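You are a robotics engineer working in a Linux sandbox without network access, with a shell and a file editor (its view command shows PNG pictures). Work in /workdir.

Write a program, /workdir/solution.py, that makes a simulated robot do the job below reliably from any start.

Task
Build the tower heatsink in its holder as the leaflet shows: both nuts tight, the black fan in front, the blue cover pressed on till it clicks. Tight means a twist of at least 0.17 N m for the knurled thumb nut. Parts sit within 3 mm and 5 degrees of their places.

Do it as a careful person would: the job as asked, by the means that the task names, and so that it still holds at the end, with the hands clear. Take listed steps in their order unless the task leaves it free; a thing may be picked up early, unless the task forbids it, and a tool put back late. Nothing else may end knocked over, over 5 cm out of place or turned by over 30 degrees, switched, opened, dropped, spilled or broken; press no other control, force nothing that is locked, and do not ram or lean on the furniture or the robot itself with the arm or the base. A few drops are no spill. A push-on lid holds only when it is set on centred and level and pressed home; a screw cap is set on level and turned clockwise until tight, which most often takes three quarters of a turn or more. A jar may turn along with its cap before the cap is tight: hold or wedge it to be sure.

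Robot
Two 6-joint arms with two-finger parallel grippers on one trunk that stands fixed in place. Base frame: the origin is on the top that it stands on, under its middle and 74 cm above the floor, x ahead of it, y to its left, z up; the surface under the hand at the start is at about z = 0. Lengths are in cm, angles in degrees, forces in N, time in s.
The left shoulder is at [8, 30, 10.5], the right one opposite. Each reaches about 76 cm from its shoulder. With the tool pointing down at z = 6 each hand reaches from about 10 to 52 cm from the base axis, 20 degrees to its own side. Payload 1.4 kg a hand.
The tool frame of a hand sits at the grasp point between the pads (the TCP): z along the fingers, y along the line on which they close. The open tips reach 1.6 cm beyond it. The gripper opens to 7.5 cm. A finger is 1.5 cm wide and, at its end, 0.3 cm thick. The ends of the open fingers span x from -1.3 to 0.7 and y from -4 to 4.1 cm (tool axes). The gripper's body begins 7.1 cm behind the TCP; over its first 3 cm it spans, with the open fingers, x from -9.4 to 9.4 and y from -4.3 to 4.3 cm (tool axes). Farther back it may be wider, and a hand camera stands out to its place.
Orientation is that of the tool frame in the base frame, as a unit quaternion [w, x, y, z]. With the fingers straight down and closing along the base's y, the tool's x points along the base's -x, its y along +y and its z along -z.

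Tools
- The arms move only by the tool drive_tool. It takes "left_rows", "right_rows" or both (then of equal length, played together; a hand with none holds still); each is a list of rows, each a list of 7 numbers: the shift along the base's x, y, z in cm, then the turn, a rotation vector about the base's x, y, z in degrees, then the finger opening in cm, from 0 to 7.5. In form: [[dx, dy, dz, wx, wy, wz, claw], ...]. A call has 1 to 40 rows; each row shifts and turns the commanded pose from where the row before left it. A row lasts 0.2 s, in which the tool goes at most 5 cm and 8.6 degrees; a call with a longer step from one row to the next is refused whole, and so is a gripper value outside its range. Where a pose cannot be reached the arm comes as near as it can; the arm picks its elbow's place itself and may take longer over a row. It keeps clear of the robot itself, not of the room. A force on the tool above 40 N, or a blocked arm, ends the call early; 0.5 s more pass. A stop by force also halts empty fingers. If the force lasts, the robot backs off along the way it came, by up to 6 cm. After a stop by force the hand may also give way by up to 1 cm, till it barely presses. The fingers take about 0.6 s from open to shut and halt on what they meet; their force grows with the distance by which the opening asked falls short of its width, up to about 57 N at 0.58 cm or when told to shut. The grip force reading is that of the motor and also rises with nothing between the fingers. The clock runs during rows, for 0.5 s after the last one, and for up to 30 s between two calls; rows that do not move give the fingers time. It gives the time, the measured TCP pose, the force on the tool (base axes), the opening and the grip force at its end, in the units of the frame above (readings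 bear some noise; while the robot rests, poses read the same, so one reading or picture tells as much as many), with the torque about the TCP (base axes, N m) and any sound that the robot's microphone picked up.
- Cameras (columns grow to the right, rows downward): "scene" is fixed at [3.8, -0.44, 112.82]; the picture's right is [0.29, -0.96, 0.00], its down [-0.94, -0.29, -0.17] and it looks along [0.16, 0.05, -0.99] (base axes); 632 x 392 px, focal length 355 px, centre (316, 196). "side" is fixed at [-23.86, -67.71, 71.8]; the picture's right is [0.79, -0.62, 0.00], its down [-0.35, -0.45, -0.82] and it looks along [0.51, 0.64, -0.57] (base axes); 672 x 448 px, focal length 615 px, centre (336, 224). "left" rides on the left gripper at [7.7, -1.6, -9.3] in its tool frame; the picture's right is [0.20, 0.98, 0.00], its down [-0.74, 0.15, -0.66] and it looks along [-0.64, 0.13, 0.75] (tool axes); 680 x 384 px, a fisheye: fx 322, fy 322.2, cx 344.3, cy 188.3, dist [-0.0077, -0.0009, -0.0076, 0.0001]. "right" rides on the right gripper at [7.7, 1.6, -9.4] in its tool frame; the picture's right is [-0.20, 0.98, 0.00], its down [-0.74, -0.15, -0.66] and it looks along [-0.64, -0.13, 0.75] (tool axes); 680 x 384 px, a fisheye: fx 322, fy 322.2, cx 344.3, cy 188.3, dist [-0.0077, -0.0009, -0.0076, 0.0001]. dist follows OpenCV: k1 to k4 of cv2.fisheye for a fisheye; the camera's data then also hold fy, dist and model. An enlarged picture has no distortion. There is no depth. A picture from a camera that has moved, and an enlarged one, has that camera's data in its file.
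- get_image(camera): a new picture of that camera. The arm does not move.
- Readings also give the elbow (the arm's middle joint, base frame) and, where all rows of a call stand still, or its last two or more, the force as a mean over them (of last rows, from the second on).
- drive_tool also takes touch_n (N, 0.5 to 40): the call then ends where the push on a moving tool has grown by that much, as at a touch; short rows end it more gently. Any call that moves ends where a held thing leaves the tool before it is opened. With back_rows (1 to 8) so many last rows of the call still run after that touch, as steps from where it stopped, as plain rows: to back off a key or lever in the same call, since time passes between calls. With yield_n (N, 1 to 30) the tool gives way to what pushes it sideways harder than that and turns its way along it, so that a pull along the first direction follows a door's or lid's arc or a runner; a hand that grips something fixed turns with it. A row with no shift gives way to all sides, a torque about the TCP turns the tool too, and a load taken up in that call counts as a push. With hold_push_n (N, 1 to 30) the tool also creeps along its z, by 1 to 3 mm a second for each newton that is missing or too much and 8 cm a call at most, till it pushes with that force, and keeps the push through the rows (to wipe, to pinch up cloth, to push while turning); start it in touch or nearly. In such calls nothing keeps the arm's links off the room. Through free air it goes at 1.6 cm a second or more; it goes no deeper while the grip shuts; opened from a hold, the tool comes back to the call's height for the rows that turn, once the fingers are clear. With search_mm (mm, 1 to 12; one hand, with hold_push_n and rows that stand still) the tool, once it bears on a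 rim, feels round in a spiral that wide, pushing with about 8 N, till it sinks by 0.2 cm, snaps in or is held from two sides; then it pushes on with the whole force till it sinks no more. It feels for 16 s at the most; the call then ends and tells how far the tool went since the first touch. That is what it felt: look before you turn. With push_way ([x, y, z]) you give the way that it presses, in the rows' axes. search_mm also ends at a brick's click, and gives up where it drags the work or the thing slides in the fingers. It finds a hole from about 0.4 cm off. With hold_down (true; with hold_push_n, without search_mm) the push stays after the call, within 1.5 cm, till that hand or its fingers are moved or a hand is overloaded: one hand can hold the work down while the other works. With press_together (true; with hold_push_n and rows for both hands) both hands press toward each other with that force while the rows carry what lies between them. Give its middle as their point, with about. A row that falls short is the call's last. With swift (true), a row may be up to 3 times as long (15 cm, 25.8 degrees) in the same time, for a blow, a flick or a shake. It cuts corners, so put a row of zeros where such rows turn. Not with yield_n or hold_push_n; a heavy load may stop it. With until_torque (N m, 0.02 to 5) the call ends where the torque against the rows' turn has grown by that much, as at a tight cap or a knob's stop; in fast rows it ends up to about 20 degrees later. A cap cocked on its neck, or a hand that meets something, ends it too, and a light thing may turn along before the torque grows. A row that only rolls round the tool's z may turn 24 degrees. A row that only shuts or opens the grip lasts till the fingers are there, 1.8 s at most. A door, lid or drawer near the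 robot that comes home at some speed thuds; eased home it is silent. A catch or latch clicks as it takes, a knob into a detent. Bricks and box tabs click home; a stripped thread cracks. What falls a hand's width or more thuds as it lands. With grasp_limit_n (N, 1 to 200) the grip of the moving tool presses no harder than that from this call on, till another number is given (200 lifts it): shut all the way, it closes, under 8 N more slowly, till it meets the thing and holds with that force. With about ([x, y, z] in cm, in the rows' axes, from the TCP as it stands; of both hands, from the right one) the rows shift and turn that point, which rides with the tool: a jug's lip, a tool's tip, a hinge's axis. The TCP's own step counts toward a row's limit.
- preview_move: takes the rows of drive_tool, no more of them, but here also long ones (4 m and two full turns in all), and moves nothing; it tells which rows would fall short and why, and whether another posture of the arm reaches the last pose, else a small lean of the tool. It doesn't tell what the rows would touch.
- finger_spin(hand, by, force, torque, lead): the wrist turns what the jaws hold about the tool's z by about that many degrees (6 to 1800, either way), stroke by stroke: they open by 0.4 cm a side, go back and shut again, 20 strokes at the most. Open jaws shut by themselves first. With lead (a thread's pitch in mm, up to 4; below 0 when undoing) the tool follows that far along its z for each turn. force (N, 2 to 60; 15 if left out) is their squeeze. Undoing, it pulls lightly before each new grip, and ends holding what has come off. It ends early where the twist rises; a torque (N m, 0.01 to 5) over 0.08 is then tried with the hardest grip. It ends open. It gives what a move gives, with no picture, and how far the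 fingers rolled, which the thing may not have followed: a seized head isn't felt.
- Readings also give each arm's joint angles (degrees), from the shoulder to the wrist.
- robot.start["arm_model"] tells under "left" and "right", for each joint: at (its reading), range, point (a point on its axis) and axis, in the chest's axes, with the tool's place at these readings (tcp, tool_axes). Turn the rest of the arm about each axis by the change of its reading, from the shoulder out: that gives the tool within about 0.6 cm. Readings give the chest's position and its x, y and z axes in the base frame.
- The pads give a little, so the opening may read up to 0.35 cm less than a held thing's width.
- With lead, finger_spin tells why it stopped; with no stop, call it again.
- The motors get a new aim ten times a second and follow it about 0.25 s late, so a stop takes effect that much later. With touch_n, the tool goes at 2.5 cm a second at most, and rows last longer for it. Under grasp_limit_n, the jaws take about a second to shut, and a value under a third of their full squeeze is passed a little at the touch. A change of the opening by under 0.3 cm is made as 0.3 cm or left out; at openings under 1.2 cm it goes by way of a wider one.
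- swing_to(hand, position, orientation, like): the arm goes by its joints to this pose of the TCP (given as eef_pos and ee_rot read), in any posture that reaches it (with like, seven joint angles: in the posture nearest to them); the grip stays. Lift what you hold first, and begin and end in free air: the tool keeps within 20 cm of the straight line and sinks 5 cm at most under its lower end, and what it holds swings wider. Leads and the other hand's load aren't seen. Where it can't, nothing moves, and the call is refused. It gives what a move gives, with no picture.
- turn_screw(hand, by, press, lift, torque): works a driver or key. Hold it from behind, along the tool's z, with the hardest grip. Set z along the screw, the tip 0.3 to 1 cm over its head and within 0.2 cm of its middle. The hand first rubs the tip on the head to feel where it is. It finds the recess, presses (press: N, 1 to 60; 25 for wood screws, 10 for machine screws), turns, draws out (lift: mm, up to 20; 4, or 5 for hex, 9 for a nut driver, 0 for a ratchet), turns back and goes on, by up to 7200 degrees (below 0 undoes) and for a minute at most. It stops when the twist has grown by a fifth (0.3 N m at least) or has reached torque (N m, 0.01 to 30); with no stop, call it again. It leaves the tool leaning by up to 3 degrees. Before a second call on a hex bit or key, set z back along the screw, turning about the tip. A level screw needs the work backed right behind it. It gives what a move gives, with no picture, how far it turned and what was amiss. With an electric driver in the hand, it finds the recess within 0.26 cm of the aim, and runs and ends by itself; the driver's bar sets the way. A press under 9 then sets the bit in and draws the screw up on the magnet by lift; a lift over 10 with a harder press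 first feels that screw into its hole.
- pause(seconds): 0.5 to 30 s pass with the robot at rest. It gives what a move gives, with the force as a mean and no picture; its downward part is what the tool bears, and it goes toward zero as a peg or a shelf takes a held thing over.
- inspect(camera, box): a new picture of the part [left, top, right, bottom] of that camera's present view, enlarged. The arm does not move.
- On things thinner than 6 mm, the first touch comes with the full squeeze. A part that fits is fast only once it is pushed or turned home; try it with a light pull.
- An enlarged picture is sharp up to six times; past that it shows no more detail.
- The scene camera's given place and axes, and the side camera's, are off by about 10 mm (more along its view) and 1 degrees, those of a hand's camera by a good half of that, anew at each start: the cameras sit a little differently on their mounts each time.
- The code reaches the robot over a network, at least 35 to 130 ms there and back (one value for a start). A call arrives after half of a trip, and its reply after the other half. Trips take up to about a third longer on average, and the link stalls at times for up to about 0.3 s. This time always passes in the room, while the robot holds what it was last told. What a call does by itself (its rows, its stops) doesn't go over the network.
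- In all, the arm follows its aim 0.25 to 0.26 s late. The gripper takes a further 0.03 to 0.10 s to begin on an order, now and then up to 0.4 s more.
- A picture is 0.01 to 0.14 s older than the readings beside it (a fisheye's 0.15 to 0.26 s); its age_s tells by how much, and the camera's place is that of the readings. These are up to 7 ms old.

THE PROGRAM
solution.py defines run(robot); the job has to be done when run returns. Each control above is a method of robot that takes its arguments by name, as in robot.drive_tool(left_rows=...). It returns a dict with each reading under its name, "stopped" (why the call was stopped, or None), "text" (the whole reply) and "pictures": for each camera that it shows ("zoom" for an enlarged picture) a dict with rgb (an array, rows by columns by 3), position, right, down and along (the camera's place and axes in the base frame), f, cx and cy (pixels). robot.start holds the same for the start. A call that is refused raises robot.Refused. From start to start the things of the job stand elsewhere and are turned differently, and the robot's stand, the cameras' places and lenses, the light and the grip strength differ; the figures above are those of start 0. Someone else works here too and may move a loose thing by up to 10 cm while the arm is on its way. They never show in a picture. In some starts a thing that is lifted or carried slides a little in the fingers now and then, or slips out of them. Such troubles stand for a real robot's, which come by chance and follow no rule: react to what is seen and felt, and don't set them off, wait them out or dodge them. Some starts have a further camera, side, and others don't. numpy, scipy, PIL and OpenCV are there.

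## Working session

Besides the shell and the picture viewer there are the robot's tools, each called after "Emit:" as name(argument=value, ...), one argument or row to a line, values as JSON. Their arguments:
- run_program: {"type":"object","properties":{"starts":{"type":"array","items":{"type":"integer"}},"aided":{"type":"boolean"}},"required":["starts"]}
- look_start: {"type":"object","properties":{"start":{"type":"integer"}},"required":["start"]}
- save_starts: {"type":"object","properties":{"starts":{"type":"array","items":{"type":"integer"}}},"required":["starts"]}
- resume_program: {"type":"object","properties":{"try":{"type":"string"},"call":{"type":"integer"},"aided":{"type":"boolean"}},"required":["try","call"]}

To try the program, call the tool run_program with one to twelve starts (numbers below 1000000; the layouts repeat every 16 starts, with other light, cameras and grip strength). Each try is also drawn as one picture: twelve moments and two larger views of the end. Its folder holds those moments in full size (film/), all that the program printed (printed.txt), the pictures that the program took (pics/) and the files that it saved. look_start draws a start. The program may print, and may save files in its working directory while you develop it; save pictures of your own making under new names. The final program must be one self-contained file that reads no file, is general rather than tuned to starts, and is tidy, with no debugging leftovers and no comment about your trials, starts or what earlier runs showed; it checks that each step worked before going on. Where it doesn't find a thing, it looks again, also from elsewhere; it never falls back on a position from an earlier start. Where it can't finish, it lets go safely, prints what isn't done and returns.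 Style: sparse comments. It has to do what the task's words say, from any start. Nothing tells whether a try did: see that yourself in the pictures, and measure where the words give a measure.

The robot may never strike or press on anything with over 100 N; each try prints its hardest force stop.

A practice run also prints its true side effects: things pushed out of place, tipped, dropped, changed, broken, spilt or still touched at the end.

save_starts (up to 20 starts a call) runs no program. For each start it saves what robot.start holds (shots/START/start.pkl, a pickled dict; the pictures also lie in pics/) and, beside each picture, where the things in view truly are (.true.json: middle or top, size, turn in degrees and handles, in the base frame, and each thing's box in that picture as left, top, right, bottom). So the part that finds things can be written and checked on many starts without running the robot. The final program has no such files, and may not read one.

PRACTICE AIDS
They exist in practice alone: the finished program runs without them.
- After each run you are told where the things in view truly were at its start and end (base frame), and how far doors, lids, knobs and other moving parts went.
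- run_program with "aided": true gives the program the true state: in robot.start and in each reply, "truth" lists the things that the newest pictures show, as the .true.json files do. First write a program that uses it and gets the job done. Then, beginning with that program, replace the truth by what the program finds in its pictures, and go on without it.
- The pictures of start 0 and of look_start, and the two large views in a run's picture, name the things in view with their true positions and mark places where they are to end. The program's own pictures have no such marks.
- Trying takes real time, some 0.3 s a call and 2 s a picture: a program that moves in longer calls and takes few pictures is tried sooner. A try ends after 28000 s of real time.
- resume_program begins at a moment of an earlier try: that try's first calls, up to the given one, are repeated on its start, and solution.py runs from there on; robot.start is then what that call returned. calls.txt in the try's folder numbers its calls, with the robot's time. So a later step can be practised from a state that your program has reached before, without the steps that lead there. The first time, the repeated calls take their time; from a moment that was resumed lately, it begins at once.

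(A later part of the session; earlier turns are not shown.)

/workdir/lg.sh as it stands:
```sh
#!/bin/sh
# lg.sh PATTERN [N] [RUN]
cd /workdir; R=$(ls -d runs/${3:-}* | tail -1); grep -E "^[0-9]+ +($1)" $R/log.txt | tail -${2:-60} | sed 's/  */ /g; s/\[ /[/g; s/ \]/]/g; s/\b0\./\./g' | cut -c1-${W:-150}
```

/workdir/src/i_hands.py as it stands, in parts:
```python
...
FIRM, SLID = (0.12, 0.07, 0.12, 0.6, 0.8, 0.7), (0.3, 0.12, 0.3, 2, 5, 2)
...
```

```bash
cd /workdir; W=190 ./lg.sh "TROUBLE|STOP|seated|unseated|lower|feed|align|grip|study|SLID|slipped" 400 040_start0 | head -75
```

```text
46 study base .66 .66 [-.22 -.02 -. . -. -.14]
49 study base .69 .69 [.11 .06 -. -. . .02]
55 grip base .62 [.1 . -.01 -.08 -.16 .05] .62 [.1 . -.02 -.17 -.21 .01]
58 grip base .59 [.11 .02 -.04 -.34 -.31 -.15] .58 [.1 .02 -.04 -.44 -.35 -.2]
58 align .70 [-.09 -. .1 -.24 .15 .11] TRUE [.1 . 7.4] yaw 90.0 tilt 1 | mine [.08 -.01 7.45] 89.9 .3
64 grip base .58 [.11 .01 -.05 -.06 -.14 .02] .58 [.12 .01 -.05 -.06 -.12 .02]
64 align .72 [-.04 .14 .2 -.59 -.22 .25] TRUE [. -.2 3.2] yaw 90.0 tilt 1 | mine [.04 -.15 3.22] 89.8 .6
71 feed [. . .07] [.01 -.02 -.2 -.36 -.09 .17] [.91 .13 5.18]
72 feed [-.01 .02 .07] [.01 -.02 -.2 -.36 -.09 .17] [.51 .13 4.98]
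73 feed [-.07 .08 .07] [-.02 -.03 -.22 -.6 -.36 .15] [1.39 .35 5.31]
74 lower False [-.02 -.04 .14 -.52 -.1 .17] [-.7 2.59 7.54]
78 seated base .35 [.04 .12 .2 -.27 .47 -.23] TRUE [. -.1 2.6] yaw 91.0 tilt 9 | mine [.05 .13 2.55] 89.8 .5
81 study pipe .70 .70 [-.25 .01 . -. -. .02]
84 study pipe .72 .72 [-.04 .08 -. . . .02]
89 grip pipe .53 [. .09 -.03 -.54 -.14 .62] .53 [. .08 -.03 -.67 -.13 .47]
95 grip pipe .67 [.04 .07 -.09 -.67 .38 .21] .67 [.04 .07 -.09 -.79 .43 .1]
95 align .60 [.11 .27 .1 -.21 -.5 -.3] TRUE [1.5 -.3 11.1] yaw -90.0 tilt 1 | mine [1.45 -.3 11.16] -89.7 .5
101 grip pipe .70 [.04 .06 -.07 -.7 .29 .15] .70 [.04 .06 -.07 -.83 .33 .02]
101 align .61 [-.03 .05 .02 -.11 .06 .11] TRUE [1.5 . 11.2] yaw -90.0 tilt 1 | mine [1.52 -.06 11.24] 89.9 .1
104 feed [. . 2.7] [.03 .09 -.38 .12 -.09 -.13] [.1 -1.15 .14]
105 lower True [.05 .14 .43 .07 -.08 -.03] [-.4 2. 1.4]
107 grip pipe .65 [.04 .05 -.06 -.42 -.13 .4] .66 [.28 .05 .05 -.34 .54 .43]
109 lower True [.06 .13 .43 .37 -.38 -.24] [-2.4 1.7 -.5]
111 grip pipe .64 [.04 .05 -.07 -.33 -.11 .49] .66 [.28 .04 .06 -.38 .45 .34]
113 lower True [. .06 .47 .02 .01 -.14] [.6 -.5 .3]
115 grip pipe .62 [.04 .05 -.07 -.31 -.14 .46] .66 [.28 .04 .06 -.34 .45 .37]
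117 lower True [.05 .12 .45 .52 -.58 -.15] [-.5 1.1 .3]
119 grip pipe .65 [.05 .05 -.07 -.34 -.05 .47] .65 [.29 .04 .05 -.32 .55 .4]
123 lower True [.06 .1 .43 .17 -.29 -.17] [-5.47 1.31 13.53]
125 grip pipe .64 [.06 .05 -.07 -.37 .08 .38] .64 [.29 .04 .04 -.31 .54 .42]
126 TROUBLE the pipe sticks on its way down
131 grip pipe .70 [.05 .05 -.08 -.66 .41 .03] .70 [.05 .05 -.08 -.76 .46 -.06]
131 align .62 [-. .1 -. .03 -.3 -.54] TRUE [1.6 -.1 11.2] yaw -90.0 tilt 1 | mine [1.53 -.09 11.27] -89.5 .3
134 feed [. . 2.7] [-.03 .03 -.5 . .28 .3] [-.16 -.41 -.37]
135 lower True [.06 .09 .48 .05 .02 .2] [-1.2 2.2 .9]
137 grip pipe .62 [.05 .04 -.07 -.31 -.06 .37] .64 [.29 .03 .04 -.29 .61 .33]
140 lower True [-.03 .05 .46 .25 -.18 -.18] [-.5 1.6 3.6]
142 grip pipe .63 [.05 .04 -.07 -.34 -.05 .32] .63 [.29 .04 .04 -.23 .54 .42]
146 lower True [.08 .15 .46 .24 -.67 -.1] [-2.8 1.8 3.5]
148 grip pipe .65 [.05 .04 -.07 -.31 -.02 .36] .63 [.29 .03 .07 -.33 .46 .29]
150 lower True [.05 .2 .44 .41 -.75 -.2] [.2 1.5 -1.2]
152 grip pipe .65 [.06 .04 -.07 -.25 -.03 .39] .65 [.06 .04 -.07 -.25 -. .38]
155 lower False [.08 .12 .3 .39 -.64 -.01] [-4.66 1.39 12.59]
159 seated pipe .26 [-.04 .03 .12 -.67 -.58 .34] TRUE [1.5 .3 7.9] yaw -90.0 tilt 5 | mine [1.4 .1 7.68] -89.7 .9
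159 unseated pipe .73 [.01 -.21 .43 -4.39 .27 1.24] TRUE [1.5 .3 7.9] yaw -90.0 tilt 5 | mine [1.53 .27 7.98] -88.8 4.4
162 seated pipe .21 [-.03 .17 .13 .75 .94 -.03] TRUE [1.5 .3 7.9] yaw -90.0 tilt 5 | mine [1.57 .09 7.69] 90.0 1.2
162 unseated pipe .74 [.05 -.19 .43 -4.53 .33 .09] TRUE [1.5 .3 7.9] yaw -90.0 tilt 5 | mine [1.59 .3 7.98] -89.9 4.5
172 grip pipe .69 [.06 .01 -.04 -.51 . -.09] .69 [.06 .01 -.03 -.63 .02 -.21]
172 align .60 [-.03 -. .18 -.37 .03 -.5] TRUE [1.6 . 11.] yaw -90.0 tilt 1 | mine [1.52 -.04 11.09] -89.5 .4
181 feed [. . 2.7] [.04 -.01 -.44 .01 -.1 -.22] [.04 -.23 .13]
182 lower True [.13 .21 .51 .65 -.33 .06] [-.3 1.4 -.7]
184 grip pipe .63 [.08 -. -.02 -.26 -.35 .13] .64 [.3 -. .08 -.04 .03 .33]
188 lower True [.07 .22 .47 .43 -.31 -.12] [-1.2 1.4 .1]
190 grip pipe .66 [.06 . -.03 -.24 -.5 .17] .66 [.05 . -.01 -.27 -.59 .15]
193 lower True [.11 .22 .52 .4 -.56 -.06] [-1. 1.5 -.7]
195 grip pipe .64 [.05 -. -.03 -.21 -.52 .14] .64 [.05 -. -.02 -.25 -.64 .12]
199 lower True [.14 .18 .49 .26 -.74 -.1] [-4.89 1.31 13.5]
201 grip pipe .65 [.05 -. -.02 -.24 -.53 .14] .65 [.05 . -.01 -.29 -.62 .11]
205 lower False [.14 .19 .32 .35 -.94 .08] [-4.21 1.47 12.13]
207 grip pipe .66 [.07 -. -.04 -.19 -.34 .15] .65 [.07 -. -.03 -.35 -.34 -.]
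209 TROUBLE the pipe sticks on its way down
215 grip pipe .69 [.07 . -.05 -.39 .08 -.12] .69 [.07 . -.04 -.5 .11 -.24]
215 align .61 [.08 .17 .04 .06 -.49 -.19] TRUE [1.5 -.2 11.2] yaw -90.0 tilt 1 | mine [1.47 -.16 11.22] -89.8 .5
224 feed [. . 2.7] [-.07 -.01 -.41 .03 -.01 -.04] [.6 -.7 .36]
225 lower True [.09 .13 .5 .1 -.52 .13] [.6 -1.5 1.2]
227 grip pipe .66 [.06 -. -.03 -.2 -.43 .15] .66 [.05 -. -.02 -.26 -.51 .11]
230 lower True [.04 .08 .47 .41 -.39 -.21] [-.8 2.1 .]
232 grip pipe .64 [.07 -. -.04 -.16 -.32 .16] .64 [.07 -. -.03 -.16 -.4 .18]
235 lower True [.08 .22 .5 .46 -.38 .16] [-1. 1.8 -.7]
237 grip pipe .65 [.06 -. -.04 -.21 -.41 .13] .65 [.06 -. -.03 -.27 -.47 .08]
241 lower False [.09 .14 .35 -.14 -.49 .2] [-3.63 .94 12.28]
243 grip pipe .65 [.06 -. -.04 -.15 -.39 .19] .65 [.06 -. -.04 -.13 -.44 .24]
247 lower True [.13 .16 .47 .13 -.71 .11] [-4.78 2.23 15.31]
249 grip pipe .65 [.06 -.01 -.05 -.16 -.42 .17] .64 [.06 -. -.04 -.16 -.51 .2]
251 TROUBLE the pipe sticks on its way down
```

```bash
cd /workdir; W=170 ./lg.sh "TROUBLE|STOP|seated|unseated|relay|SLID|slipped|CHECK|find|survey" 400 040_start3 | cut -c1-150 | head -90
```

```text
994 find white fan (np.float64(.5320379836990308), array([20.92, 6.94]))
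996 find white fan (np.float64(.5320379836990308), array([20.92, 6.94]))
998 find white fan (np.float64(.5320379836990308), array([20.92, 6.94]))
1000 find white fan (np.float64(.5320379836990308), array([20.92, 6.94]))
1002 find white fan (np.float64(.5320379836990308), array([20.92, 6.94]))
1005 find white fan (np.float64(.5320379836990308), array([20.92, 6.94]))
1007 find white fan (np.float64(.5320379836990308), array([20.92, 6.94]))
1009 find white fan (np.float64(.5320379836990308), array([20.92, 6.94]))
1011 find white fan (np.float64(.5320379836990308), array([20.92, 6.94]))
1013 find white fan (np.float64(.5320379836990308), array([20.92, 6.94]))
1013 relay white fan left 1.05 [23.55 3.82] 90.00 True -90 20
1023 find white fan
1031 find white fan (np.float64(.5381443271399985), array([20.93, 6.94]))
1033 find white fan (np.float64(.5381443271399985), array([20.93, 6.94]))
1035 find white fan (np.float64(.5381443271399985), array([20.93, 6.94]))
1037 find white fan (np.float64(.5381443271399985), array([20.93, 6.94]))
1039 find white fan (np.float64(.5381443271399985), array([20.93, 6.94]))
1042 find white fan (np.float64(.5381443271399985), array([20.93, 6.94]))
1044 find white fan (np.float64(.5381443271399985), array([20.93, 6.94]))
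1046 find white fan (np.float64(.5381443271399985), array([20.93, 6.94]))
1048 find white fan (np.float64(.5381443271399985), array([20.93, 6.94]))
1050 find white fan (np.float64(.5381443271399985), array([20.93, 6.94]))
1050 relay white fan left 1.05 [23.55 3.82] 90.00 True -90 20
1060 find white fan
1068 find white fan (np.float64(.5318741753047335), array([20.93, 6.94]))
1070 find white fan (np.float64(.5318741753047335), array([20.93, 6.94]))
1072 find white fan (np.float64(.5318741753047335), array([20.93, 6.94]))
1074 find white fan (np.float64(.5318741753047335), array([20.93, 6.94]))
1076 find white fan (np.float64(.5318741753047335), array([20.93, 6.94]))
1079 find white fan (np.float64(.5318741753047335), array([20.93, 6.94]))
1081 find white fan (np.float64(.5318741753047335), array([20.93, 6.94]))
1083 find white fan (np.float64(.5318741753047335), array([20.93, 6.94]))
1085 find white fan (np.float64(.5318741753047335), array([20.93, 6.94]))
1087 find white fan (np.float64(.5318741753047335), array([20.93, 6.94]))
1087 TROUBLE the white fan can't be taken
1087 relay white fan left 1.05 [23.55 3.82] 90.00 True -90 20
1097 find white fan
1105 find white fan (np.float64(.5366191346151167), array([20.93, 6.94]))
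1107 find white fan (np.float64(.5366191346151167), array([20.93, 6.94]))
1109 find white fan (np.float64(.5366191346151167), array([20.93, 6.94]))
1111 find white fan (np.float64(.5366191346151167), array([20.93, 6.94]))
1113 find white fan (np.float64(.5366191346151167), array([20.93, 6.94]))
1116 find white fan (np.float64(.5366191346151167), array([20.93, 6.94]))
1118 find white fan (np.float64(.5366191346151167), array([20.93, 6.94]))
1120 find white fan (np.float64(.5366191346151167), array([20.93, 6.94]))
1122 find white fan (np.float64(.5366191346151167), array([20.93, 6.94]))
1124 find white fan (np.float64(.5366191346151167), array([20.93, 6.94]))
1124 relay white fan left 1.05 [23.55 3.82] 90.00 True -90 20
1134 find white fan
1142 find white fan (np.float64(.5331729363642402), array([20.94, 6.95]))
1144 find white fan (np.float64(.5331729363642402), array([20.94, 6.95]))
1146 find white fan (np.float64(.5331729363642402), array([20.94, 6.95]))
1148 find white fan (np.float64(.5331729363642402), array([20.94, 6.95]))
1150 find white fan (np.float64(.5331729363642402), array([20.94, 6.95]))
1153 find white fan (np.float64(.5331729363642402), array([20.94, 6.95]))
1155 find white fan (np.float64(.5331729363642402), array([20.94, 6.95]))
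1157 find white fan (np.float64(.5331729363642402), array([20.94, 6.95]))
1159 find white fan (np.float64(.5331729363642402), array([20.94, 6.95]))
1161 find white fan (np.float64(.5331729363642402), array([20.94, 6.95]))
1161 relay white fan left 1.05 [23.55 3.82] 90.00 True -90 20
1171 find white fan
1179 find white fan (np.float64(.5337878837957749), array([20.93, 6.95]))
1181 find white fan (np.float64(.5337878837957749), array([20.93, 6.95]))
1183 find white fan (np.float64(.5337878837957749), array([20.93, 6.95]))
1185 find white fan (np.float64(.5337878837957749), array([20.93, 6.95]))
1187 find white fan (np.float64(.5337878837957749), array([20.93, 6.95]))
1190 find white fan (np.float64(.5337878837957749), array([20.93, 6.95]))
1192 find white fan (np.float64(.5337878837957749), array([20.93, 6.95]))
1194 find white fan (np.float64(.5337878837957749), array([20.93, 6.95]))
1196 find white fan (np.float64(.5337878837957749), array([20.93, 6.95]))
1198 find white fan (np.float64(.5337878837957749), array([20.93, 6.95]))
1198 relay white fan left 1.05 [23.55 3.82] 90.00 True -90 20
1208 find white fan
1216 find white fan (np.float64(.536411233089223), array([20.93, 6.95]))
1218 find white fan (np.float64(.536411233089223), array([20.93, 6.95]))
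1220 find white fan (np.float64(.536411233089223), array([20.93, 6.95]))
1222 find white fan (np.float64(.536411233089223), array([20.93, 6.95]))
1224 find white fan (np.float64(.536411233089223), array([20.93, 6.95]))
1227 find white fan (np.float64(.536411233089223), array([20.93, 6.95]))
1229 find white fan (np.float64(.536411233089223), array([20.93, 6.95]))
1231 find white fan (np.float64(.536411233089223), array([20.93, 6.95]))
1233 find white fan (np.float64(.536411233089223), array([20.93, 6.95]))
1235 find white fan (np.float64(.536411233089223), array([20.93, 6.95]))
1235 relay white fan left 1.05 [23.55 3.82] 90.00 True -90 20
1245 find white fan
1253 find white fan (np.float64(.5324782897957989), array([20.93, 6.95]))
1255 find white fan (np.float64(.5324782897957989), array([20.93, 6.95]))
1257 find white fan (np.float64(.5324782897957989), array([20.93, 6.95]))
1259 find white fan (np.float64(.5324782897957989), array([20.93, 6.95]))
1261 find white fan (np.float64(.5324782897957989), array([20.93, 6.95]))
```

```bash
cd /workdir; for r in 040_start1 040_start5 040_start3 040_start4 040_start7; do grep CHECKPOINT runs/$r/log.txt | tail -1; done; W=170 ./lg.sh "TROUBLE|STOP|unseated|relay|SLID|slipped|CHECK|survey" 400 040_start3 | cut -c1-150 | head -52
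```

```text
873 CHECKPOINT step15 t=1858 real=2241 cpu=239 rss=308
765 CHECKPOINT step15 t=1615 real=2208 cpu=177 rss=348
640 CHECKPOINT held12 t=1328 real=1712 cpu=111 rss=328
746 CHECKPOINT step12 t=1483 real=1965 cpu=127 rss=311
445 CHECKPOINT held8 t=1018 real=1292 cpu=76 rss=307
11 survey holder .63
11 survey leaflet .69
11 survey carton .61
11 survey carton .52
11 survey rack .63
11 survey cover .75
11 survey base .63
11 survey nut .82
11 survey nut .82
11 survey pack .82
11 survey pack .82
11 survey pack .82
11 survey pack .81
11 survey bar .70
11 survey black fan .59
11 survey white fan .72
42 CHECKPOINT step00 t=86 real=123 cpu=27 rss=328
54 CHECKPOINT held1 t=109 real=144 cpu=30 rss=328
78 CHECKPOINT step01 t=147 real=192 cpu=34 rss=328
89 CHECKPOINT held2 t=165 real=208 cpu=35 rss=328
104 CHECKPOINT step02 t=188 real=236 cpu=38 rss=328
116 CHECKPOINT held3 t=206 real=254 cpu=40 rss=328
138 CHECKPOINT step03 t=237 real=300 cpu=45 rss=328
149 SLID
149 CHECKPOINT held4 t=254 real=317 cpu=47 rss=328
168 SLID
172 SLID
179 CHECKPOINT step04 t=298 real=378 cpu=51 rss=328
179 relay bar left 1.02 [23.55 10.36] -30.00 True 0 25
209 CHECKPOINT held5 t=355 real=431 cpu=56 rss=328
245 CHECKPOINT step05 t=408 real=500 cpu=61 rss=328
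255 CHECKPOINT held6 t=428 real=519 cpu=64 rss=328
376 CHECKPOINT step06 t=744 real=949 cpu=69 rss=328
386 CHECKPOINT held7 t=760 real=966 cpu=72 rss=328
508 CHECKPOINT step07 t=1080 real=1431 cpu=78 rss=328
518 CHECKPOINT held8 t=1098 real=1448 cpu=81 rss=328
531 CHECKPOINT step08 t=1122 real=1483 cpu=84 rss=328
541 CHECKPOINT held9 t=1138 real=1497 cpu=86 rss=328
559 CHECKPOINT step09 t=1168 real=1535 cpu=89 rss=328
571 CHECKPOINT held10 t=1192 real=1556 cpu=93 rss=328
587 CHECKPOINT step10 t=1225 real=1601 cpu=98 rss=328
598 CHECKPOINT held11 t=1245 real=1618 cpu=100 rss=328
615 CHECKPOINT step11 t=1275 real=1658 cpu=103 rss=328
615 relay white fan right .71 [16.73 .55] -120.00 True 90 20
640 CHECKPOINT held12 t=1328 real=1712 cpu=111 rss=328
641 STOP stopped in row 5 (right hand): the held thing left the tool; the commanded pose is now the measured one
641 TROUBLE the white fan slipped out of the fingers
643 slipped at [18.85 2.78 11.77]
680 relay white fan left 1.05 [23.55 3.82] 90.00 True -90 20
717 relay white fan left 1.05 [23.55 3.82] 90.00 True -90 20
754 relay white fan left 1.05 [23.55 3.82] 90.00 True -90 20
791 relay white fan left 1.05 [23.55 3.82] 90.00 True -90 20
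```

```bash
cd /workdir; W=170 ./lg.sh "TROUBLE|STOP|unseated|relay|SLID|slipped|CHECKPOINT step1|survey" 400 040_start4 | cut -c1-150 | head -40; echo; W=170 ./lg.sh "TROUBLE|STOP|unseated|relay|SLID|slipped|CHECKPOINT held" 400 040_start7 | cut -c1-150 | head -40
```

```text
11 survey holder .74
11 survey leaflet .63
11 survey carton .74
11 survey carton .66
11 survey rack .56
11 survey cover .82
11 survey base .73
11 survey nut .88
11 survey nut .88
11 survey pack .84
11 survey pack .83
11 survey pack .83
11 survey pack .83
11 survey bar .84
11 survey black fan .68
11 survey white fan .75
146 SLID
167 relay bar left 1.05 [15.36 .55] -150.00 True 0 20
177 SLID
182 relay bar left 1.05 [15.36 .55] -150.00 True 0 20
521 SLID
538 relay pack right .75 [20.82 -2.73] .00 True 90 20
587 relay pack right .65 [20.82 -2.73] .00 True 90 5
599 STOP stopped in row 28 (right hand): the held thing left the tool; the commanded pose is now the measured one
599 TROUBLE the pack slipped out of the fingers
601 slipped at [19.32 -5.87 10.65]
630 CHECKPOINT step10 t=1278 real=1681 cpu=98 rss=311
642 STOP stopped in row 15 (right hand): the held thing left the tool; the commanded pose is now the measured one
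642 TROUBLE the pack slipped out of the fingers
644 slipped at [31.11 -34.95 15.88]
647 relay pack right .51 [20.82 -2.73] 30.00 True 90 -10
694 CHECKPOINT step11 t=1384 real=1816 cpu=111 rss=311
694 relay white fan right .63 [14. -2.73] -120.00 True 90 20
746 CHECKPOINT step12 t=1483 real=1965 cpu=127 rss=311
746 relay black fan right .55 [18.09 .55] 60.00 True -90 10
855 TROUBLE the black fan can't be taken
963 TROUBLE the black fan can't be taken
1071 TROUBLE the black fan can't be taken
1179 TROUBLE the black fan can't be taken
1287 TROUBLE the black fan can't be taken

53 CHECKPOINT held1 t=107 real=130 cpu=24 rss=295
83 CHECKPOINT held2 t=152 real=181 cpu=30 rss=295
115 CHECKPOINT held3 t=203 real=235 cpu=34 rss=295
146 CHECKPOINT held4 t=253 real=294 cpu=39 rss=295
161 relay bar left 1.00 [16.73 -6.] .00 True 0 30
187 CHECKPOINT held5 t=333 real=377 cpu=48 rss=295
215 CHECKPOINT held6 t=383 real=435 cpu=55 rss=295
333 CHECKPOINT held7 t=697 real=842 cpu=62 rss=295
421 relay pack right .92 [20.82 .55] .00 True 90 -5
433 STOP stopped in row 6 (right hand): the held thing left the tool; the commanded pose is now the measured one
433 TROUBLE the pack slipped out of the fingers
435 slipped at [23.7 -15.89 9.55]
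445 SLID
445 CHECKPOINT held8 t=1018 real=1292 cpu=76 rss=307
483 TROUBLE the pack sticks on its way down
517 TROUBLE the pack sticks on its way down
550 TROUBLE the pack sticks on its way down
584 TROUBLE the pack sticks on its way down
620 TROUBLE the pack sticks on its way down
653 TROUBLE the pack sticks on its way down
690 TROUBLE the pack sticks on its way down
```

```bash
cd /workdir; f(){ awk -v a=$2 -v b=$3 '/^[0-9]/{n=$1} n>=a && n<=b' runs/$1/moves.txt | sed 's/  */ /g; s/\[ /[/g; s/ \]/]/g; s/\b0\./\./g' | cut -c1-${W:-200}; }; f 040_start3 634 644; echo; f 040_start4 594 602; echo; f 040_start4 638 645; echo; f 040_start7 427 450
```

```text
634 drive t1319 r n4 d[-.05 .01 -3.03 .07 -.01 .1] c4.40 -> p[17.36 .3 10.76] F[-.42 .28 .42] M[-.03 -.04 .01] o4.45 g0 
# study white fan .67 .67 [.11 -.04 -. -. . -.01]
636 drive t1321 r n3 d[.06 -. -.04 -. .03 .07] c4.40 -> p[17.36 .29 10.75] F[-.4 -.24 .65] M[-.05 -.03 -.01] o4.45 g0 
637 drive t1324 r n10 d[-. .04 -3.5 . -. -.] c4.40 {'touch_n': 12} -> p[17.4 .45 7.18] F[.28 -.03 .54] M[-.01 .05 .] o4.45 g0 
# grasp miss [-.01 -.11 -.03 .44 .52 .03]
638 drive t1326 r n2 d[. . . . . .] c0.00 -> p[17.42 .45 7.14] F[.63 .46 1.87] M[.01 -.07 .] o2.45 g52 
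# width 2.45 2.51
639 drive t1328 r n7 d[. -.04 3.5 -. . .] c0.00 -> p[17.47 .38 10.42] F[.33 .09 -1.48] M[.02 -.02 -.02] o2.43 g53 
# grip white fan .47 [.01 .01 -.06 -.23 .15 .39] .53 [-.25 .09 -.27 -.84 -.57 .94]
# CHECKPOINT held12 t=1328 real=1712 cpu=111 rss=328
# rrt 1 2.20
641 drive t1331 r n27 d[23.7 -10.9 10.99 15.55 9.94 -59.95] c0.00 -> p[17.97 1.07 18.78] F[-1.8 -1.2 -3.] M[.03 .03 .01] o0.00 g36 stopped in row 5 (right hand): the held thing left the tool; the comm
# TROUBLE the white fan slipped out of the fingers
642 drive t1332 r n2 d[. . . . . .] c4.40 -> p[17.98 1.06 18.79] F[. .06 -.29] M[.01 -.01 .03] o4.43 g0 
643 drive t1334 r n7 d[-.68 -.93 3.31 -.03 .03 -.11] c4.40 -> p[17.33 .07 21.91] F[.23 -.06 -.74] M[.02 . .] o4.43 g0 
# slipped at [18.85 2.78 11.77]
644 drive t1336 r n7 d[2.08 2.73 -11.43 -15.01 12.22 .24] c4.40 -> p[19.32 2.69 10.44] F[-.07 -.02 .09] M[-.05 .02 .01] o4.43 g0 

594 drive t1222 r n3 d[.04 .04 -.04 -.23 -.04 -.09] c7.00 -> p[43.29 -43.01 4.55] F[1.14 -.49 .31] M[.01 .02 -.01] o7.00 g0 
595 drive t1225 r n8 d[-. . -2.7 -. . .] c7.00 {'touch_n': 12} -> p[43.34 -42.9 1.92] F[.18 -.17 .53] M[.02 -.02 .] o7.00 g0 
# grasp miss [-.03 -.09 -.07 -.03 .04 -.11]
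596 drive t1226 r n2 d[. . . . . .] c0.00 -> p[43.36 -42.9 1.88] F[-1.73 .58 .76] M[.04 -.05 .02] o5.17 g50 
# width 5.17 5.20
597 drive t1228 r n7 d[. -.01 3.5 . -. .] c0.00 -> p[43.29 -42.9 5.05] F[-.04 -.31 -1.44] M[.02 -.03 -.02] o5.17 g50 
# grip pack .73 [.01 -.02 -.02 .07 .26 -.35] .73 [.01 -.02 -.02 .13 .28 -.37]
# rrt 0 2.20
599 drive t1235 r n33 d[-22.53 41.21 -.74 -9.81 -4.7 59.53] c0.00 -> p[19.25 -5.16 12.82] F[. -1.5 -.2] M[-.03 .02 -.01] o0.00 g34 stopped in row 28 (right hand): the held thing left the tool; the com
# TROUBLE the pack slipped out of the fingers
600 drive t1236 r n2 d[. . . . . .] c7.00 -> p[19.25 -5.15 12.83] F[-.13 -.06 .19] M[.03 . -.01] o6.98 g0 
601 drive t1238 r n6 d[-.11 -.26 2.69 .08 -.07 -.09] c7.00 -> p[19.09 -5.47 15.31] F[.11 -.15 -.77] M[.02 .03 .] o6.98 g0 
# slipped at [19.32 -5.87 10.65]
602 drive t1240 r n5 d[-.92 -9.12 -5. 14.56 2.85 .23] c7.00 -> p[18.26 -14.35 10.4] F[.35 .36 .59] M[-.03 .04 -.02] o6.98 g0 

638 drive t1293 r n3 d[.07 .01 .18 -.11 -.23 .07] c7.00 -> p[59.37 -41.45 2.44] F[-1.17 . -.12] M[.04 .02 -.01] o7.00 g0 
# grasp miss [-.08 .02 -.07 -.1 .05 .13]
639 drive t1295 r n2 d[. . . . . .] c0.00 -> p[59.31 -41.41 2.49] F[-.05 -.13 1.19] M[-.01 .02 .] o5.11 g50 
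# width 5.11 5.20
640 drive t1297 r n7 d[-.01 -. 3.5 . . -.] c0.00 -> p[59.31 -41.4 6.11] F[-3.03 .82 -1.25] M[. -.01 -.01] o5.11 g50 
# grip pack .83 [.02 -.01 -.12 .36 -.31 -.3] .84 [.03 -.02 -.13 .49 -.29 -.36]
# CHECKPOINT held11 t=1297 real=1697 cpu=100 rss=311
# rrt 0 2.20
642 drive t1302 r n40 d[-22.2 29.3 11.49 15.99 5.35 109.82] c0.00 -> p[29.8 -35.07 18.41] F[1.7 -.4 .5] M[-.03 -.03 -.02] o0.00 g28 stopped in row 15 (right hand): the held thing left the tool; the co
# TROUBLE the pack slipped out of the fingers
643 drive t1303 r n2 d[. . . . . .] c7.00 -> p[29.81 -35.12 18.41] F[.11 -.14 -.12] M[.01 .03 -.04] o7.04 g0 
644 drive t1304 r n5 d[.33 -.09 2.17 .03 .11 -.12] c7.00 -> p[30.12 -35.16 20.41] F[-1.12 .26 -.86] M[-.04 . .04] o7.04 g0 
# slipped at [31.11 -34.95 15.88]
645 drive t1307 r n7 d[-2.65 1.08 -12.73 -5.02 -17.89 .56] c7.00 -> p[27.69 -34.4 7.88] F[.65 .44 .03] M[.01 -.02 .01] o7.04 g0 

428 drive t992 r n3 d[.05 .01 .02 -.02 .03 -.03] c7.00 -> p[21.91 -23.22 4.53] F[1.3 .07 .35] M[. -.03 .] o7.03 g0 
429 drive t994 r n8 d[-.01 .02 -2.71 -. . .] c7.00 {'touch_n': 12} -> p[22.03 -23.14 1.86] F[.24 -.52 .4] M[-.01 .03 .04] o7.03 g0 
# grasp miss [-.12 .04 -.02 .35 .42 -.55]
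430 drive t995 r n2 d[. . . . . .] c0.00 -> p[22.02 -23.13 1.84] F[-.38 -.23 .37] M[-.04 -.03 .01] o5.12 g57 
# width 5.12 5.20
431 drive t997 r n7 d[.01 -.03 3.51 . -.01 -.] c0.00 -> p[22.07 -23.17 5.25] F[.15 .34 -1.19] M[-.03 -.02 .01] o5.12 g57 
# grip pack .76 [.02 .01 -.04 .14 .27 -.11] .76 [.03 .01 -.05 .26 .33 -.09]
433 drive t1000 r n18 d[-1.13 24.11 -.84 -4.48 -6.62 69.09] c0.00 -> p[24.14 -15.68 11.49] F[-1.3 -.1 -.2] M[.03 -.03 -.04] o0.00 g29 stopped in row 6 (right hand): the held thing left the tool; the c
# TROUBLE the pack slipped out of the fingers
434 drive t1002 r n2 d[. . . . . .] c7.00 -> p[24.14 -15.63 11.53] F[-.1 .13 .02] M[. -.03 .] o6.99 g0 
435 drive t1004 r n6 d[-.31 -.23 2.71 .21 .09 -.1] c7.00 -> p[23.79 -15.93 14.1] F[-.1 .16 -.8] M[-.01 .01 .02] o6.99 g0 
# slipped at [23.7 -15.89 9.55]
436 drive t1006 r n5 d[-4.05 -3.27 -2.73 12.04 -10.97 -.13] c7.00 -> p[19.77 -19.27 11.42] F[.25 .39 .62] M[-.02 -.02 -.04] o6.99 g0 
437 drive t1007 r n2 d[. . . . . .] c7.00 -> p[19.78 -19.3 11.44] F[.26 .85 .69] M[. -.01 -.01] o6.99 g0 
# study pack .60 .60 [1.01 -.62 . -. -. -6.2]
439 drive t1010 r n8 d[4.46 2.12 -6.43 -.11 .01 -6.22] c7.00 -> p[24.3 -17.1 5.01] F[-.2 -.11 .87] M[-.03 .04 -.04] o6.99 g0 
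# study pack .54 .54 [-.01 -.08 . -. . .1]
441 drive t1013 r n3 d[-.03 -.11 .03 -.04 .02 .07] c7.00 -> p[24.28 -17.16 5.01] F[.91 .49 .4] M[. .01 -.07] o6.99 g0 
442 drive t1015 r n7 d[-.01 .02 -2.21 -. .01 .] c7.00 {'touch_n': 12} -> p[24.19 -17.2 2.96] F[-.41 -.4 .75] M[.02 .03 .01] o6.99 g0 
# grasp miss [.02 .06 -.1 .21 -.09 .18]
443 drive t1016 r n2 d[. . . . . .] c0.00 -> p[24.11 -17.17 2.91] F[-.2 -.19 .73] M[-.01 .01 .04] o5.17 g57 
# width 5.17 5.20
444 drive t1018 r n7 d[.01 -.04 3.51 . -.01 -.] c0.00 -> p[24.09 -17.27 6.28] F[.03 .08 -1.65] M[.01 .02 .01] o5.17 g57 
# grip pack .31 [-.04 .02 -.12 .4 -.19 -.06] .81 [-.19 -.08 -.35 3.11 -4.09 -.44]
# SLID
# CHECKPOINT held8 t=1018 real=1292 cpu=76 rss=307
446 drive t1024 r n17 d[12.5 5.6 11.01 -4.68 3.05 51.21] c0.00 -> p[36.48 -11.76 17.34] F[-1.6 -1.1 -1.17] M[-.03 . -.03] o5.17 g57 
447 drive t1025 r n3 d[. .01 -.6 . -. .] c0.00 -> p[36.61 -11.71 16.6] F[1.23 .66 .1] M[-.01 .03 .01] o5.17 g57 
448 drive t1026 r n3 d[.05 .07 .1 .07 -.13 .16] c0.00 -> p[36.66 -11.51 16.84] F[-1.93 -.97 -2.05] M[-.02 -.02 -.03] o5.17 g57 
# grip pack .79 [-.01 .01 -.01 .17 .03 -.13] .79 [-.01 .01 -.01 .19 .03 -.14]
# fix right .16 .72 [-.06 -.1 . .01 -.12 .]
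# align .72 [.1 .03 -.08 .01 .23 -.12] TRUE [-.2 . 15.4] yaw 90.0 tilt 0 | mine [-.15 -.03 15.38] -89.9 .2
```

```bash
cd /workdir; for r in runs/0[2-4]*; do n=$(grep -c "left the tool" $r/moves.txt 2>/dev/null); h=$(grep -c "^# width" $r/moves.txt 2>/dev/null); s=$(grep -c "SLID" $r/moves.txt 2>/dev/null); [ "${h:-0}" -gt 3 ] && echo "$r picks=$h slid=$s out=$n"; done; cat runs/040_start4/printed.txt | head; ls runs/040_start4
```

```text
runs/021_start3 picks=8 slid=0 out=4
runs/024_start3 picks=10 slid=3 out=1
runs/034_start3 picks=5 slid=1 out=1
runs/037_start0 picks=4 slid=2 out=0
runs/037_start2 picks=4 slid=1 out=1
runs/037_start4 picks=4 slid=2 out=1
runs/037_start5 picks=9 slid=0 out=0
runs/037_start6 picks=4 slid=1 out=0
runs/039_start0 picks=7 slid=5 out=0
runs/039_start1 picks=8 slid=0 out=0
runs/039_start2 picks=19 slid=3 out=0
runs/039_start5 picks=11 slid=0 out=0
runs/039_start6 picks=16 slid=1 out=0
runs/040_start0 picks=4 slid=1 out=0
runs/040_start1 picks=26 slid=2 out=0
runs/040_start3 picks=14 slid=3 out=1
runs/040_start4 picks=20 slid=3 out=2
runs/040_start5 picks=18 slid=0 out=0
runs/040_start7 picks=10 slid=1 out=1
Stopped: the black fan can't be taken. Not done: the black fan, the cover, pressing the cover on
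calls.txt
ck_held1.pkl
ck_held10.pkl
ck_held11.pkl
ck_held12.pkl
ck_held2.pkl
ck_held3.pkl
ck_held4.pkl
ck_held5.pkl
ck_held6.pkl
ck_held7.pkl
ck_held8.pkl
ck_held9.pkl
ck_step00.pkl
ck_step01.pkl
ck_step02.pkl
ck_step03.pkl
ck_step04.pkl
ck_step05.pkl
ck_step06.pkl
ck_step07.pkl
ck_step08.pkl
ck_step09.pkl
ck_step10.pkl
ck_step11.pkl
ck_step12.pkl
dbg
film
film.png
log.txt
moves.txt
pics
printed.txt
solution.py
```

```bash
cd /workdir; f(){ awk -v a=$2 -v b=$3 '/^[0-9]/{n=$1} n>=a && n<=b' runs/$1/moves.txt | sed 's/  */ /g; s/\[ /[/g; s/ \]/]/g; s/\b0\./\./g' | cut -c1-${W:-200}; }; f 040_start4 756 792; echo;  f 040_start7 449 475
```

```text
756 drive t1507 r n3 d[-.12 .13 -.33 .12 -.06 .06] c4.40 -> p[43.68 -26.28 7.03] F[.88 .26 .51] M[.01 .01 .01] o4.43 g0 
# grasp miss [.02 .02 .12 .19 -.24 -.06]
757 drive t1508 r n2 d[. . . . . .] c0.00 -> p[43.73 -26.28 6.99] F[-.92 .02 .24] M[-.01 .01 .02] o2.45 g50 
# width 2.45 2.51
758 drive t1510 r n7 d[. -.01 3.5 . . -.] c0.00 -> p[43.77 -26.27 10.25] F[-.05 .21 -1.53] M[-.01 -.03 -.02] o2.43 g50 
# grip black fan .59 [.05 .01 -.01 -.19 -.3 -.23] .61 [.04 .01 -.01 -.17 -.67 -.29]
# rrt 3 2.20
760 drive t1518 r n27 d[-25.85 25.33 -.94 -9.8 -8.37 33.19] c0.00 -> p[17.88 -1.34 9.42] F[-.26 -.6 -.31] M[. . -.02] o2.43 g50 
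761 drive t1519 r n3 d[-.02 .37 .26 -.01 .43 .1] c0.00 -> p[18. -.76 9.58] F[-.66 -1.58 -1.27] M[.02 .01 .] o2.43 g50 
762 drive t1522 r n14 d[-.02 .03 -3.5 . -. .] c0.00 {'touch_n': 8} -> p[17.91 -.67 7.23] F[-.3 -1.4 -.9] M[. . -.01] o2.43 g50 stopped in row 11 (right hand): the force on the tool changed by as much 
# lower True [.06 .21 .01 -.24 -.03 .1] [-.3 -1.4 -.9]
763 drive t1523 r n2 d[. . . . . .] c4.40 -> p[17.91 -.56 7.26] F[-.34 -1.41 -.58] M[.02 .03 .01] o4.43 g0 
764 drive t1525 r n7 d[.02 .09 3.53 .02 .12 .11] c4.40 -> p[17.84 -.31 10.57] F[.28 .49 -.27] M[.01 -.01 .02] o4.43 g0 
# study black fan .68 .68 [-.01 .01 . -. -. .08]
766 drive t1534 r n30 d[.05 -.41 3.03 67.26 27.69 166.41] c4.40 -> p[17.85 -.89 13.74] F[-.53 -.17 -.72] M[.01 -.01 -.02] o4.43 g0 
767 drive t1534 r n2 d[. . . . . .] c4.40 -> p[17.86 -.89 13.75] F[-.99 -.83 -.82] M[-.02 .02 -.05] o4.43 g0 
# study black fan .00 .00 [.07 -.07 . . . -.47]
# find black fan (np.float64(.4472496344730062), array([12.68, 27.05]))
776 drive t1561 r n36 d[-11.98 -52.46 4.34 -19.65 13.78 -237.85] c4.40 -> p[6.14 -53.37 18.15] F[-.27 -.46 -.03] M[.02 .01 .01] o4.43 g0 
# find black fan (np.float64(.4472496344730062), array([12.68, 27.05])) (np.float64(.6028576548507175), array([18.26, .77]))
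784 drive t1580 r n36 d[12.1 52.45 -4.36 20.16 -15.81 237.76] c4.40 -> p[18.21 -.94 13.75] F[-1.24 -1.23 -.87] M[.01 -.06 .] o4.43 g0 
785 drive t1580 r n2 d[. . . . . .] c4.40 -> p[18.21 -.93 13.75] F[-1.06 -.86 -.61] M[. . -.02] o4.43 g0 
# study black fan .00 .00 [-.06 -.06 . . . -.6]
# find black fan (np.float64(.4473989109359339), array([12.68, 27.05]))

451 drive t1030 r n3 d[.03 .09 .15 .03 .3 -.08] c0.00 -> p[36.7 -11.51 16.98] F[-1.72 -1. -1.55] M[-.01 -.03 -.01] o5.17 g57 
452 drive t1031 r n5 d[-. .01 -.5 . -. .] c0.00 -> p[36.68 -11.43 16.61] F[.17 -.02 -.06] M[. -.02 -.03] o5.17 g57 
453 drive t1033 r n4 d[.05 -.04 .38 -. .19 -.1] c0.00 -> p[36.82 -11.53 16.89] F[-1.58 -.99 -1.63] M[-.02 -.01 .04] o5.17 g57 
454 drive t1034 r n5 d[-. .01 -.5 . -. .] c0.00 -> p[36.81 -11.58 16.4] F[1.19 .89 .56] M[-.06 -.01 -.03] o5.17 g57 
455 drive t1036 r n4 d[-.04 .07 .52 .11 -.18 .07] c0.00 -> p[36.78 -11.5 16.82] F[-1.03 -.58 -1.53] M[-.03 -.02 .02] o5.17 g57 
456 drive t1038 r n5 d[-. .01 -.5 . -. .] c0.00 -> p[36.72 -11.49 16.26] F[1.93 1.08 .63] M[-.03 . .] o5.17 g57 
457 drive t1039 r n5 d[.02 . .62 .12 -.27 -.11] c0.00 -> p[36.87 -11.43 16.88] F[-.13 -.26 -1.3] M[.02 -.01 .] o5.17 g57 
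458 drive t1041 r n5 d[-. .01 -.5 . -. .] c0.00 -> p[36.84 -11.38 16.43] F[1.84 .84 .31] M[-.01 -.01 .] o5.17 g57 
459 drive t1043 r n7 d[-. .01 -.7 . -. .] c0.00 -> p[36.78 -11.43 15.71] F[1.38 .51 .25] M[-.03 .02 .] o5.17 g57 
# feed [. . 8.5] [.03 .04 -.53 -.01 -.09 .08] [1.38 .51 .25]
460 drive t1049 r n32 d[.04 .08 -8.9 . . .] c0.00 {'touch_n': 8} -> p[36.82 -11.52 7.81] F[-2.3 -1.1 .8] M[. -.04 -.02] o5.17 g57 stopped in row 30 (right hand): the force on the tool changed by as mu
# lower True [.05 -.11 .57 .23 -.48 -.06] [-2.3 -1.1 .8]
461 drive t1051 r n4 d[-.03 .12 .3 -.23 .49 .07] c0.00 -> p[36.82 -11.45 8.13] F[-.97 -.42 -.99] M[.04 -.01 -.01] o5.17 g57 
# grip pack .62 [-.01 -. .02 .03 .09 -.06] .63 [-.01 -.01 .02 .16 .13 -.1]
463 drive t1053 r n3 d[-.02 -.04 .01 .06 -.18 .03] c0.00 -> p[36.82 -11.45 8.14] F[-.24 -.43 -.5] M[-.03 -.03 .] o5.17 g56 
464 drive t1054 r n7 d[-. .01 -1.26 -. . .] c0.00 {'touch_n': 10} -> p[36.79 -11.48 7.86] F[-2. -1.2 -.2] M[-.01 -.01 -.03] o5.17 g57 stopped in row 5 (right hand): the force on the tool changed by as
# lower True [.02 -.05 .59 -.22 .1 -.02] [-2. -1.2 -.2]
465 drive t1056 r n4 d[-.03 .04 .3 .22 -.1 .02] c0.00 -> p[36.78 -11.48 7.97] F[1.69 .36 -.61] M[-.02 -.01 -.02] o5.17 g57 
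# grip pack .59 [-.01 -. .02 .07 .12 -.08] .59 [-.01 -.02 .03 .37 .15 -.08]
467 drive t1058 r n3 d[-. . -.21 .02 .04 -.01] c0.00 -> p[36.79 -11.47 7.89] F[1.09 .36 -.34] M[-.05 .01 -.04] o5.17 g57 
468 drive t1059 r n6 d[-. .01 -1.08 -. . .] c0.00 {'touch_n': 12} -> p[36.75 -11.47 7.82] F[-1.8 -1. -.1] M[-.03 -.04 -.01] o5.17 g57 stopped in row 3 (right hand): the force on the tool changed by as
# lower True [-.01 -.04 .55 -.1 -.11 .04] [-1.8 -1. -.1]
469 drive t1061 r n4 d[.01 .03 .3 .1 .11 -.04] c0.00 -> p[36.83 -11.36 8.09] F[-1.06 -.84 -.97] M[-.01 .01 .02] o5.17 g57 
# grip pack .56 [-. -. .02 .02 .17 -.1] .56 [-. -.01 .03 .19 .31 -.12]
471 drive t1062 r n3 d[-. -. -.04 .05 -.04 -.03] c0.00 -> p[36.83 -11.36 8.09] F[-1.48 -1.31 -1.24] M[-.03 -.01 .03] o5.17 g56 
472 drive t1064 r n3 d[-.03 -.03 -. -.01 -.03 -.07] c0.00 -> p[36.83 -11.39 8.09] F[.7 .47 -.25] M[-.04 -.01 .] o5.17 g56 
473 drive t1065 r n3 d[-.03 -.02 -. .06 -.04 -.] c0.00 -> p[36.82 -11.39 8.08] F[.22 . -.51] M[-.02 -.01 -.05] o5.17 g56 
474 drive t1067 r n7 d[-. .01 -1.21 -. . .] c0.00 {'touch_n': 14} -> p[36.72 -11.39 7.8] F[-1.8 -2.7 .5] M[.05 -.01 -.01] o5.17 g56 stopped in row 5 (right hand): the force on the tool changed by as m
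# lower True [-.03 .04 .53 -.15 -.24 .13] [-1.8 -2.7 .5]
475 drive t1068 r n4 d[.04 -.05 .3 .14 .24 -.12] c0.00 -> p[36.81 -11.43 7.99] F[-1.13 -.89 -1.19] M[. -.02 -.02] o5.17 g57 
# grip pack .58 [-. -.01 .01 .01 .22 -.08] .58 [-. -.01 .02 .12 .28 -.1]
```

```bash
cd /workdir; ls runs/040_start7/dbg | sed -n '/^04[3-6]/p' | grep jpg | tr '\n' ' '; echo; ls runs/040_start4/dbg | sed -n '/^07[6-9]/p' | grep jpg | tr '\n' ' '; cat vw.py; python3 vw.py r=040_start7 0438_study 0440_study 0445_grip 0462_grip
```

```text
0432_grip.jpg 0438_study.jpg 0440_study.jpg 0445_grip.jpg 0450_fix.jpg 0450_grip.jpg 0462_grip.jpg 0466_grip.jpg 
0765_study.jpg 0768_lost.jpg 0786_lost.jpg import sys,glob,cv2,numpy as np
R=sorted(glob.glob('/workdir/runs/*'))[-1]
args=sys.argv[1:]
if args[0].startswith("r="): R=sorted(glob.glob("/workdir/runs/%s*"%args.pop(0)[2:]))[0]
W=1300
if args[0].startswith('w='): W=int(args.pop(0)[2:])
ims=[cv2.imread(sorted(glob.glob(R+'/dbg/*'+a+'*jpg') or glob.glob(R+'/pics/*'+a+'*png') or glob.glob(R+'/'+a))[0]) for a in args]
rows=[];row=[]
for i in ims:
    if row and sum(k.shape[1] for k in row)+i.shape[1]>1400: rows.append(row); row=[]
    row.append(i)
rows.append(row)
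rows=[np.hstack([np.pad(i,((0,max(k.shape[0] for k in r)-i.shape[0]),(0,0),(0,0))) for i in r]) for r in rows]
w=max(r.shape[1] for r in rows); o=np.vstack([np.pad(r,((0,0),(0,w-r.shape[1]),(0,0))) for r in rows])
k=min(1,W/w); cv2.imwrite('/workdir/v/a.png',cv2.resize(o,None,fx=k,fy=k,interpolation=cv2.INTER_AREA))
```

View /workdir/v/a.png

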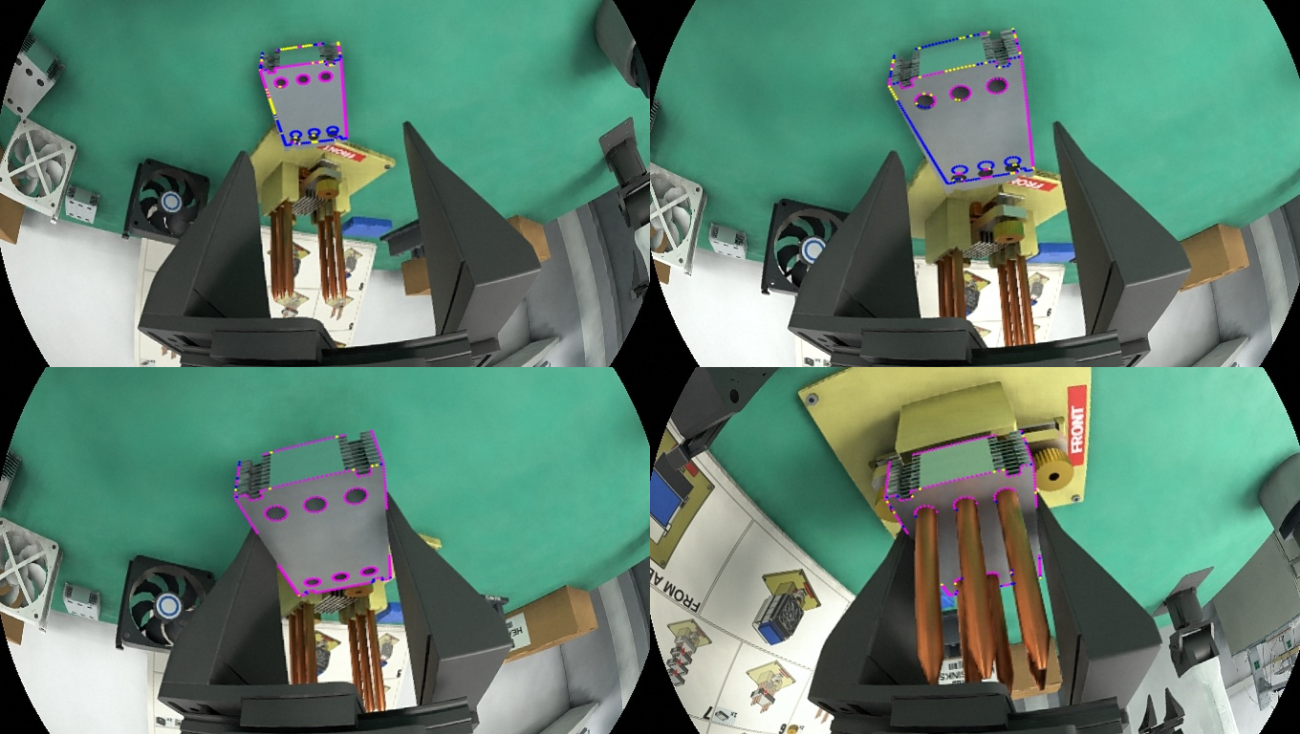

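```bash
cd /workdir; ls runs/040_start3/dbg | sed -n '/^06[4-9]/p' | grep jpg | tr '\n' ' '; python3 - <<'EOF'
import cv2,glob,numpy as np
a=[cv2.imread(p) for p in ['runs/040_start4/dbg/0768_lost.jpg','runs/040_start4/dbg/0765_study.jpg']+sorted(glob.glob('runs/040_start3/dbg/06[4-9]*lost.jpg'))[:2]]
cv2.imwrite('v/a.png',np.vstack([np.hstack(a[:2]),np.hstack(a[2:])]))
EOF
```

```text
0640_grip.jpg 0646_lost.jpg 0683_lost.jpg 
```

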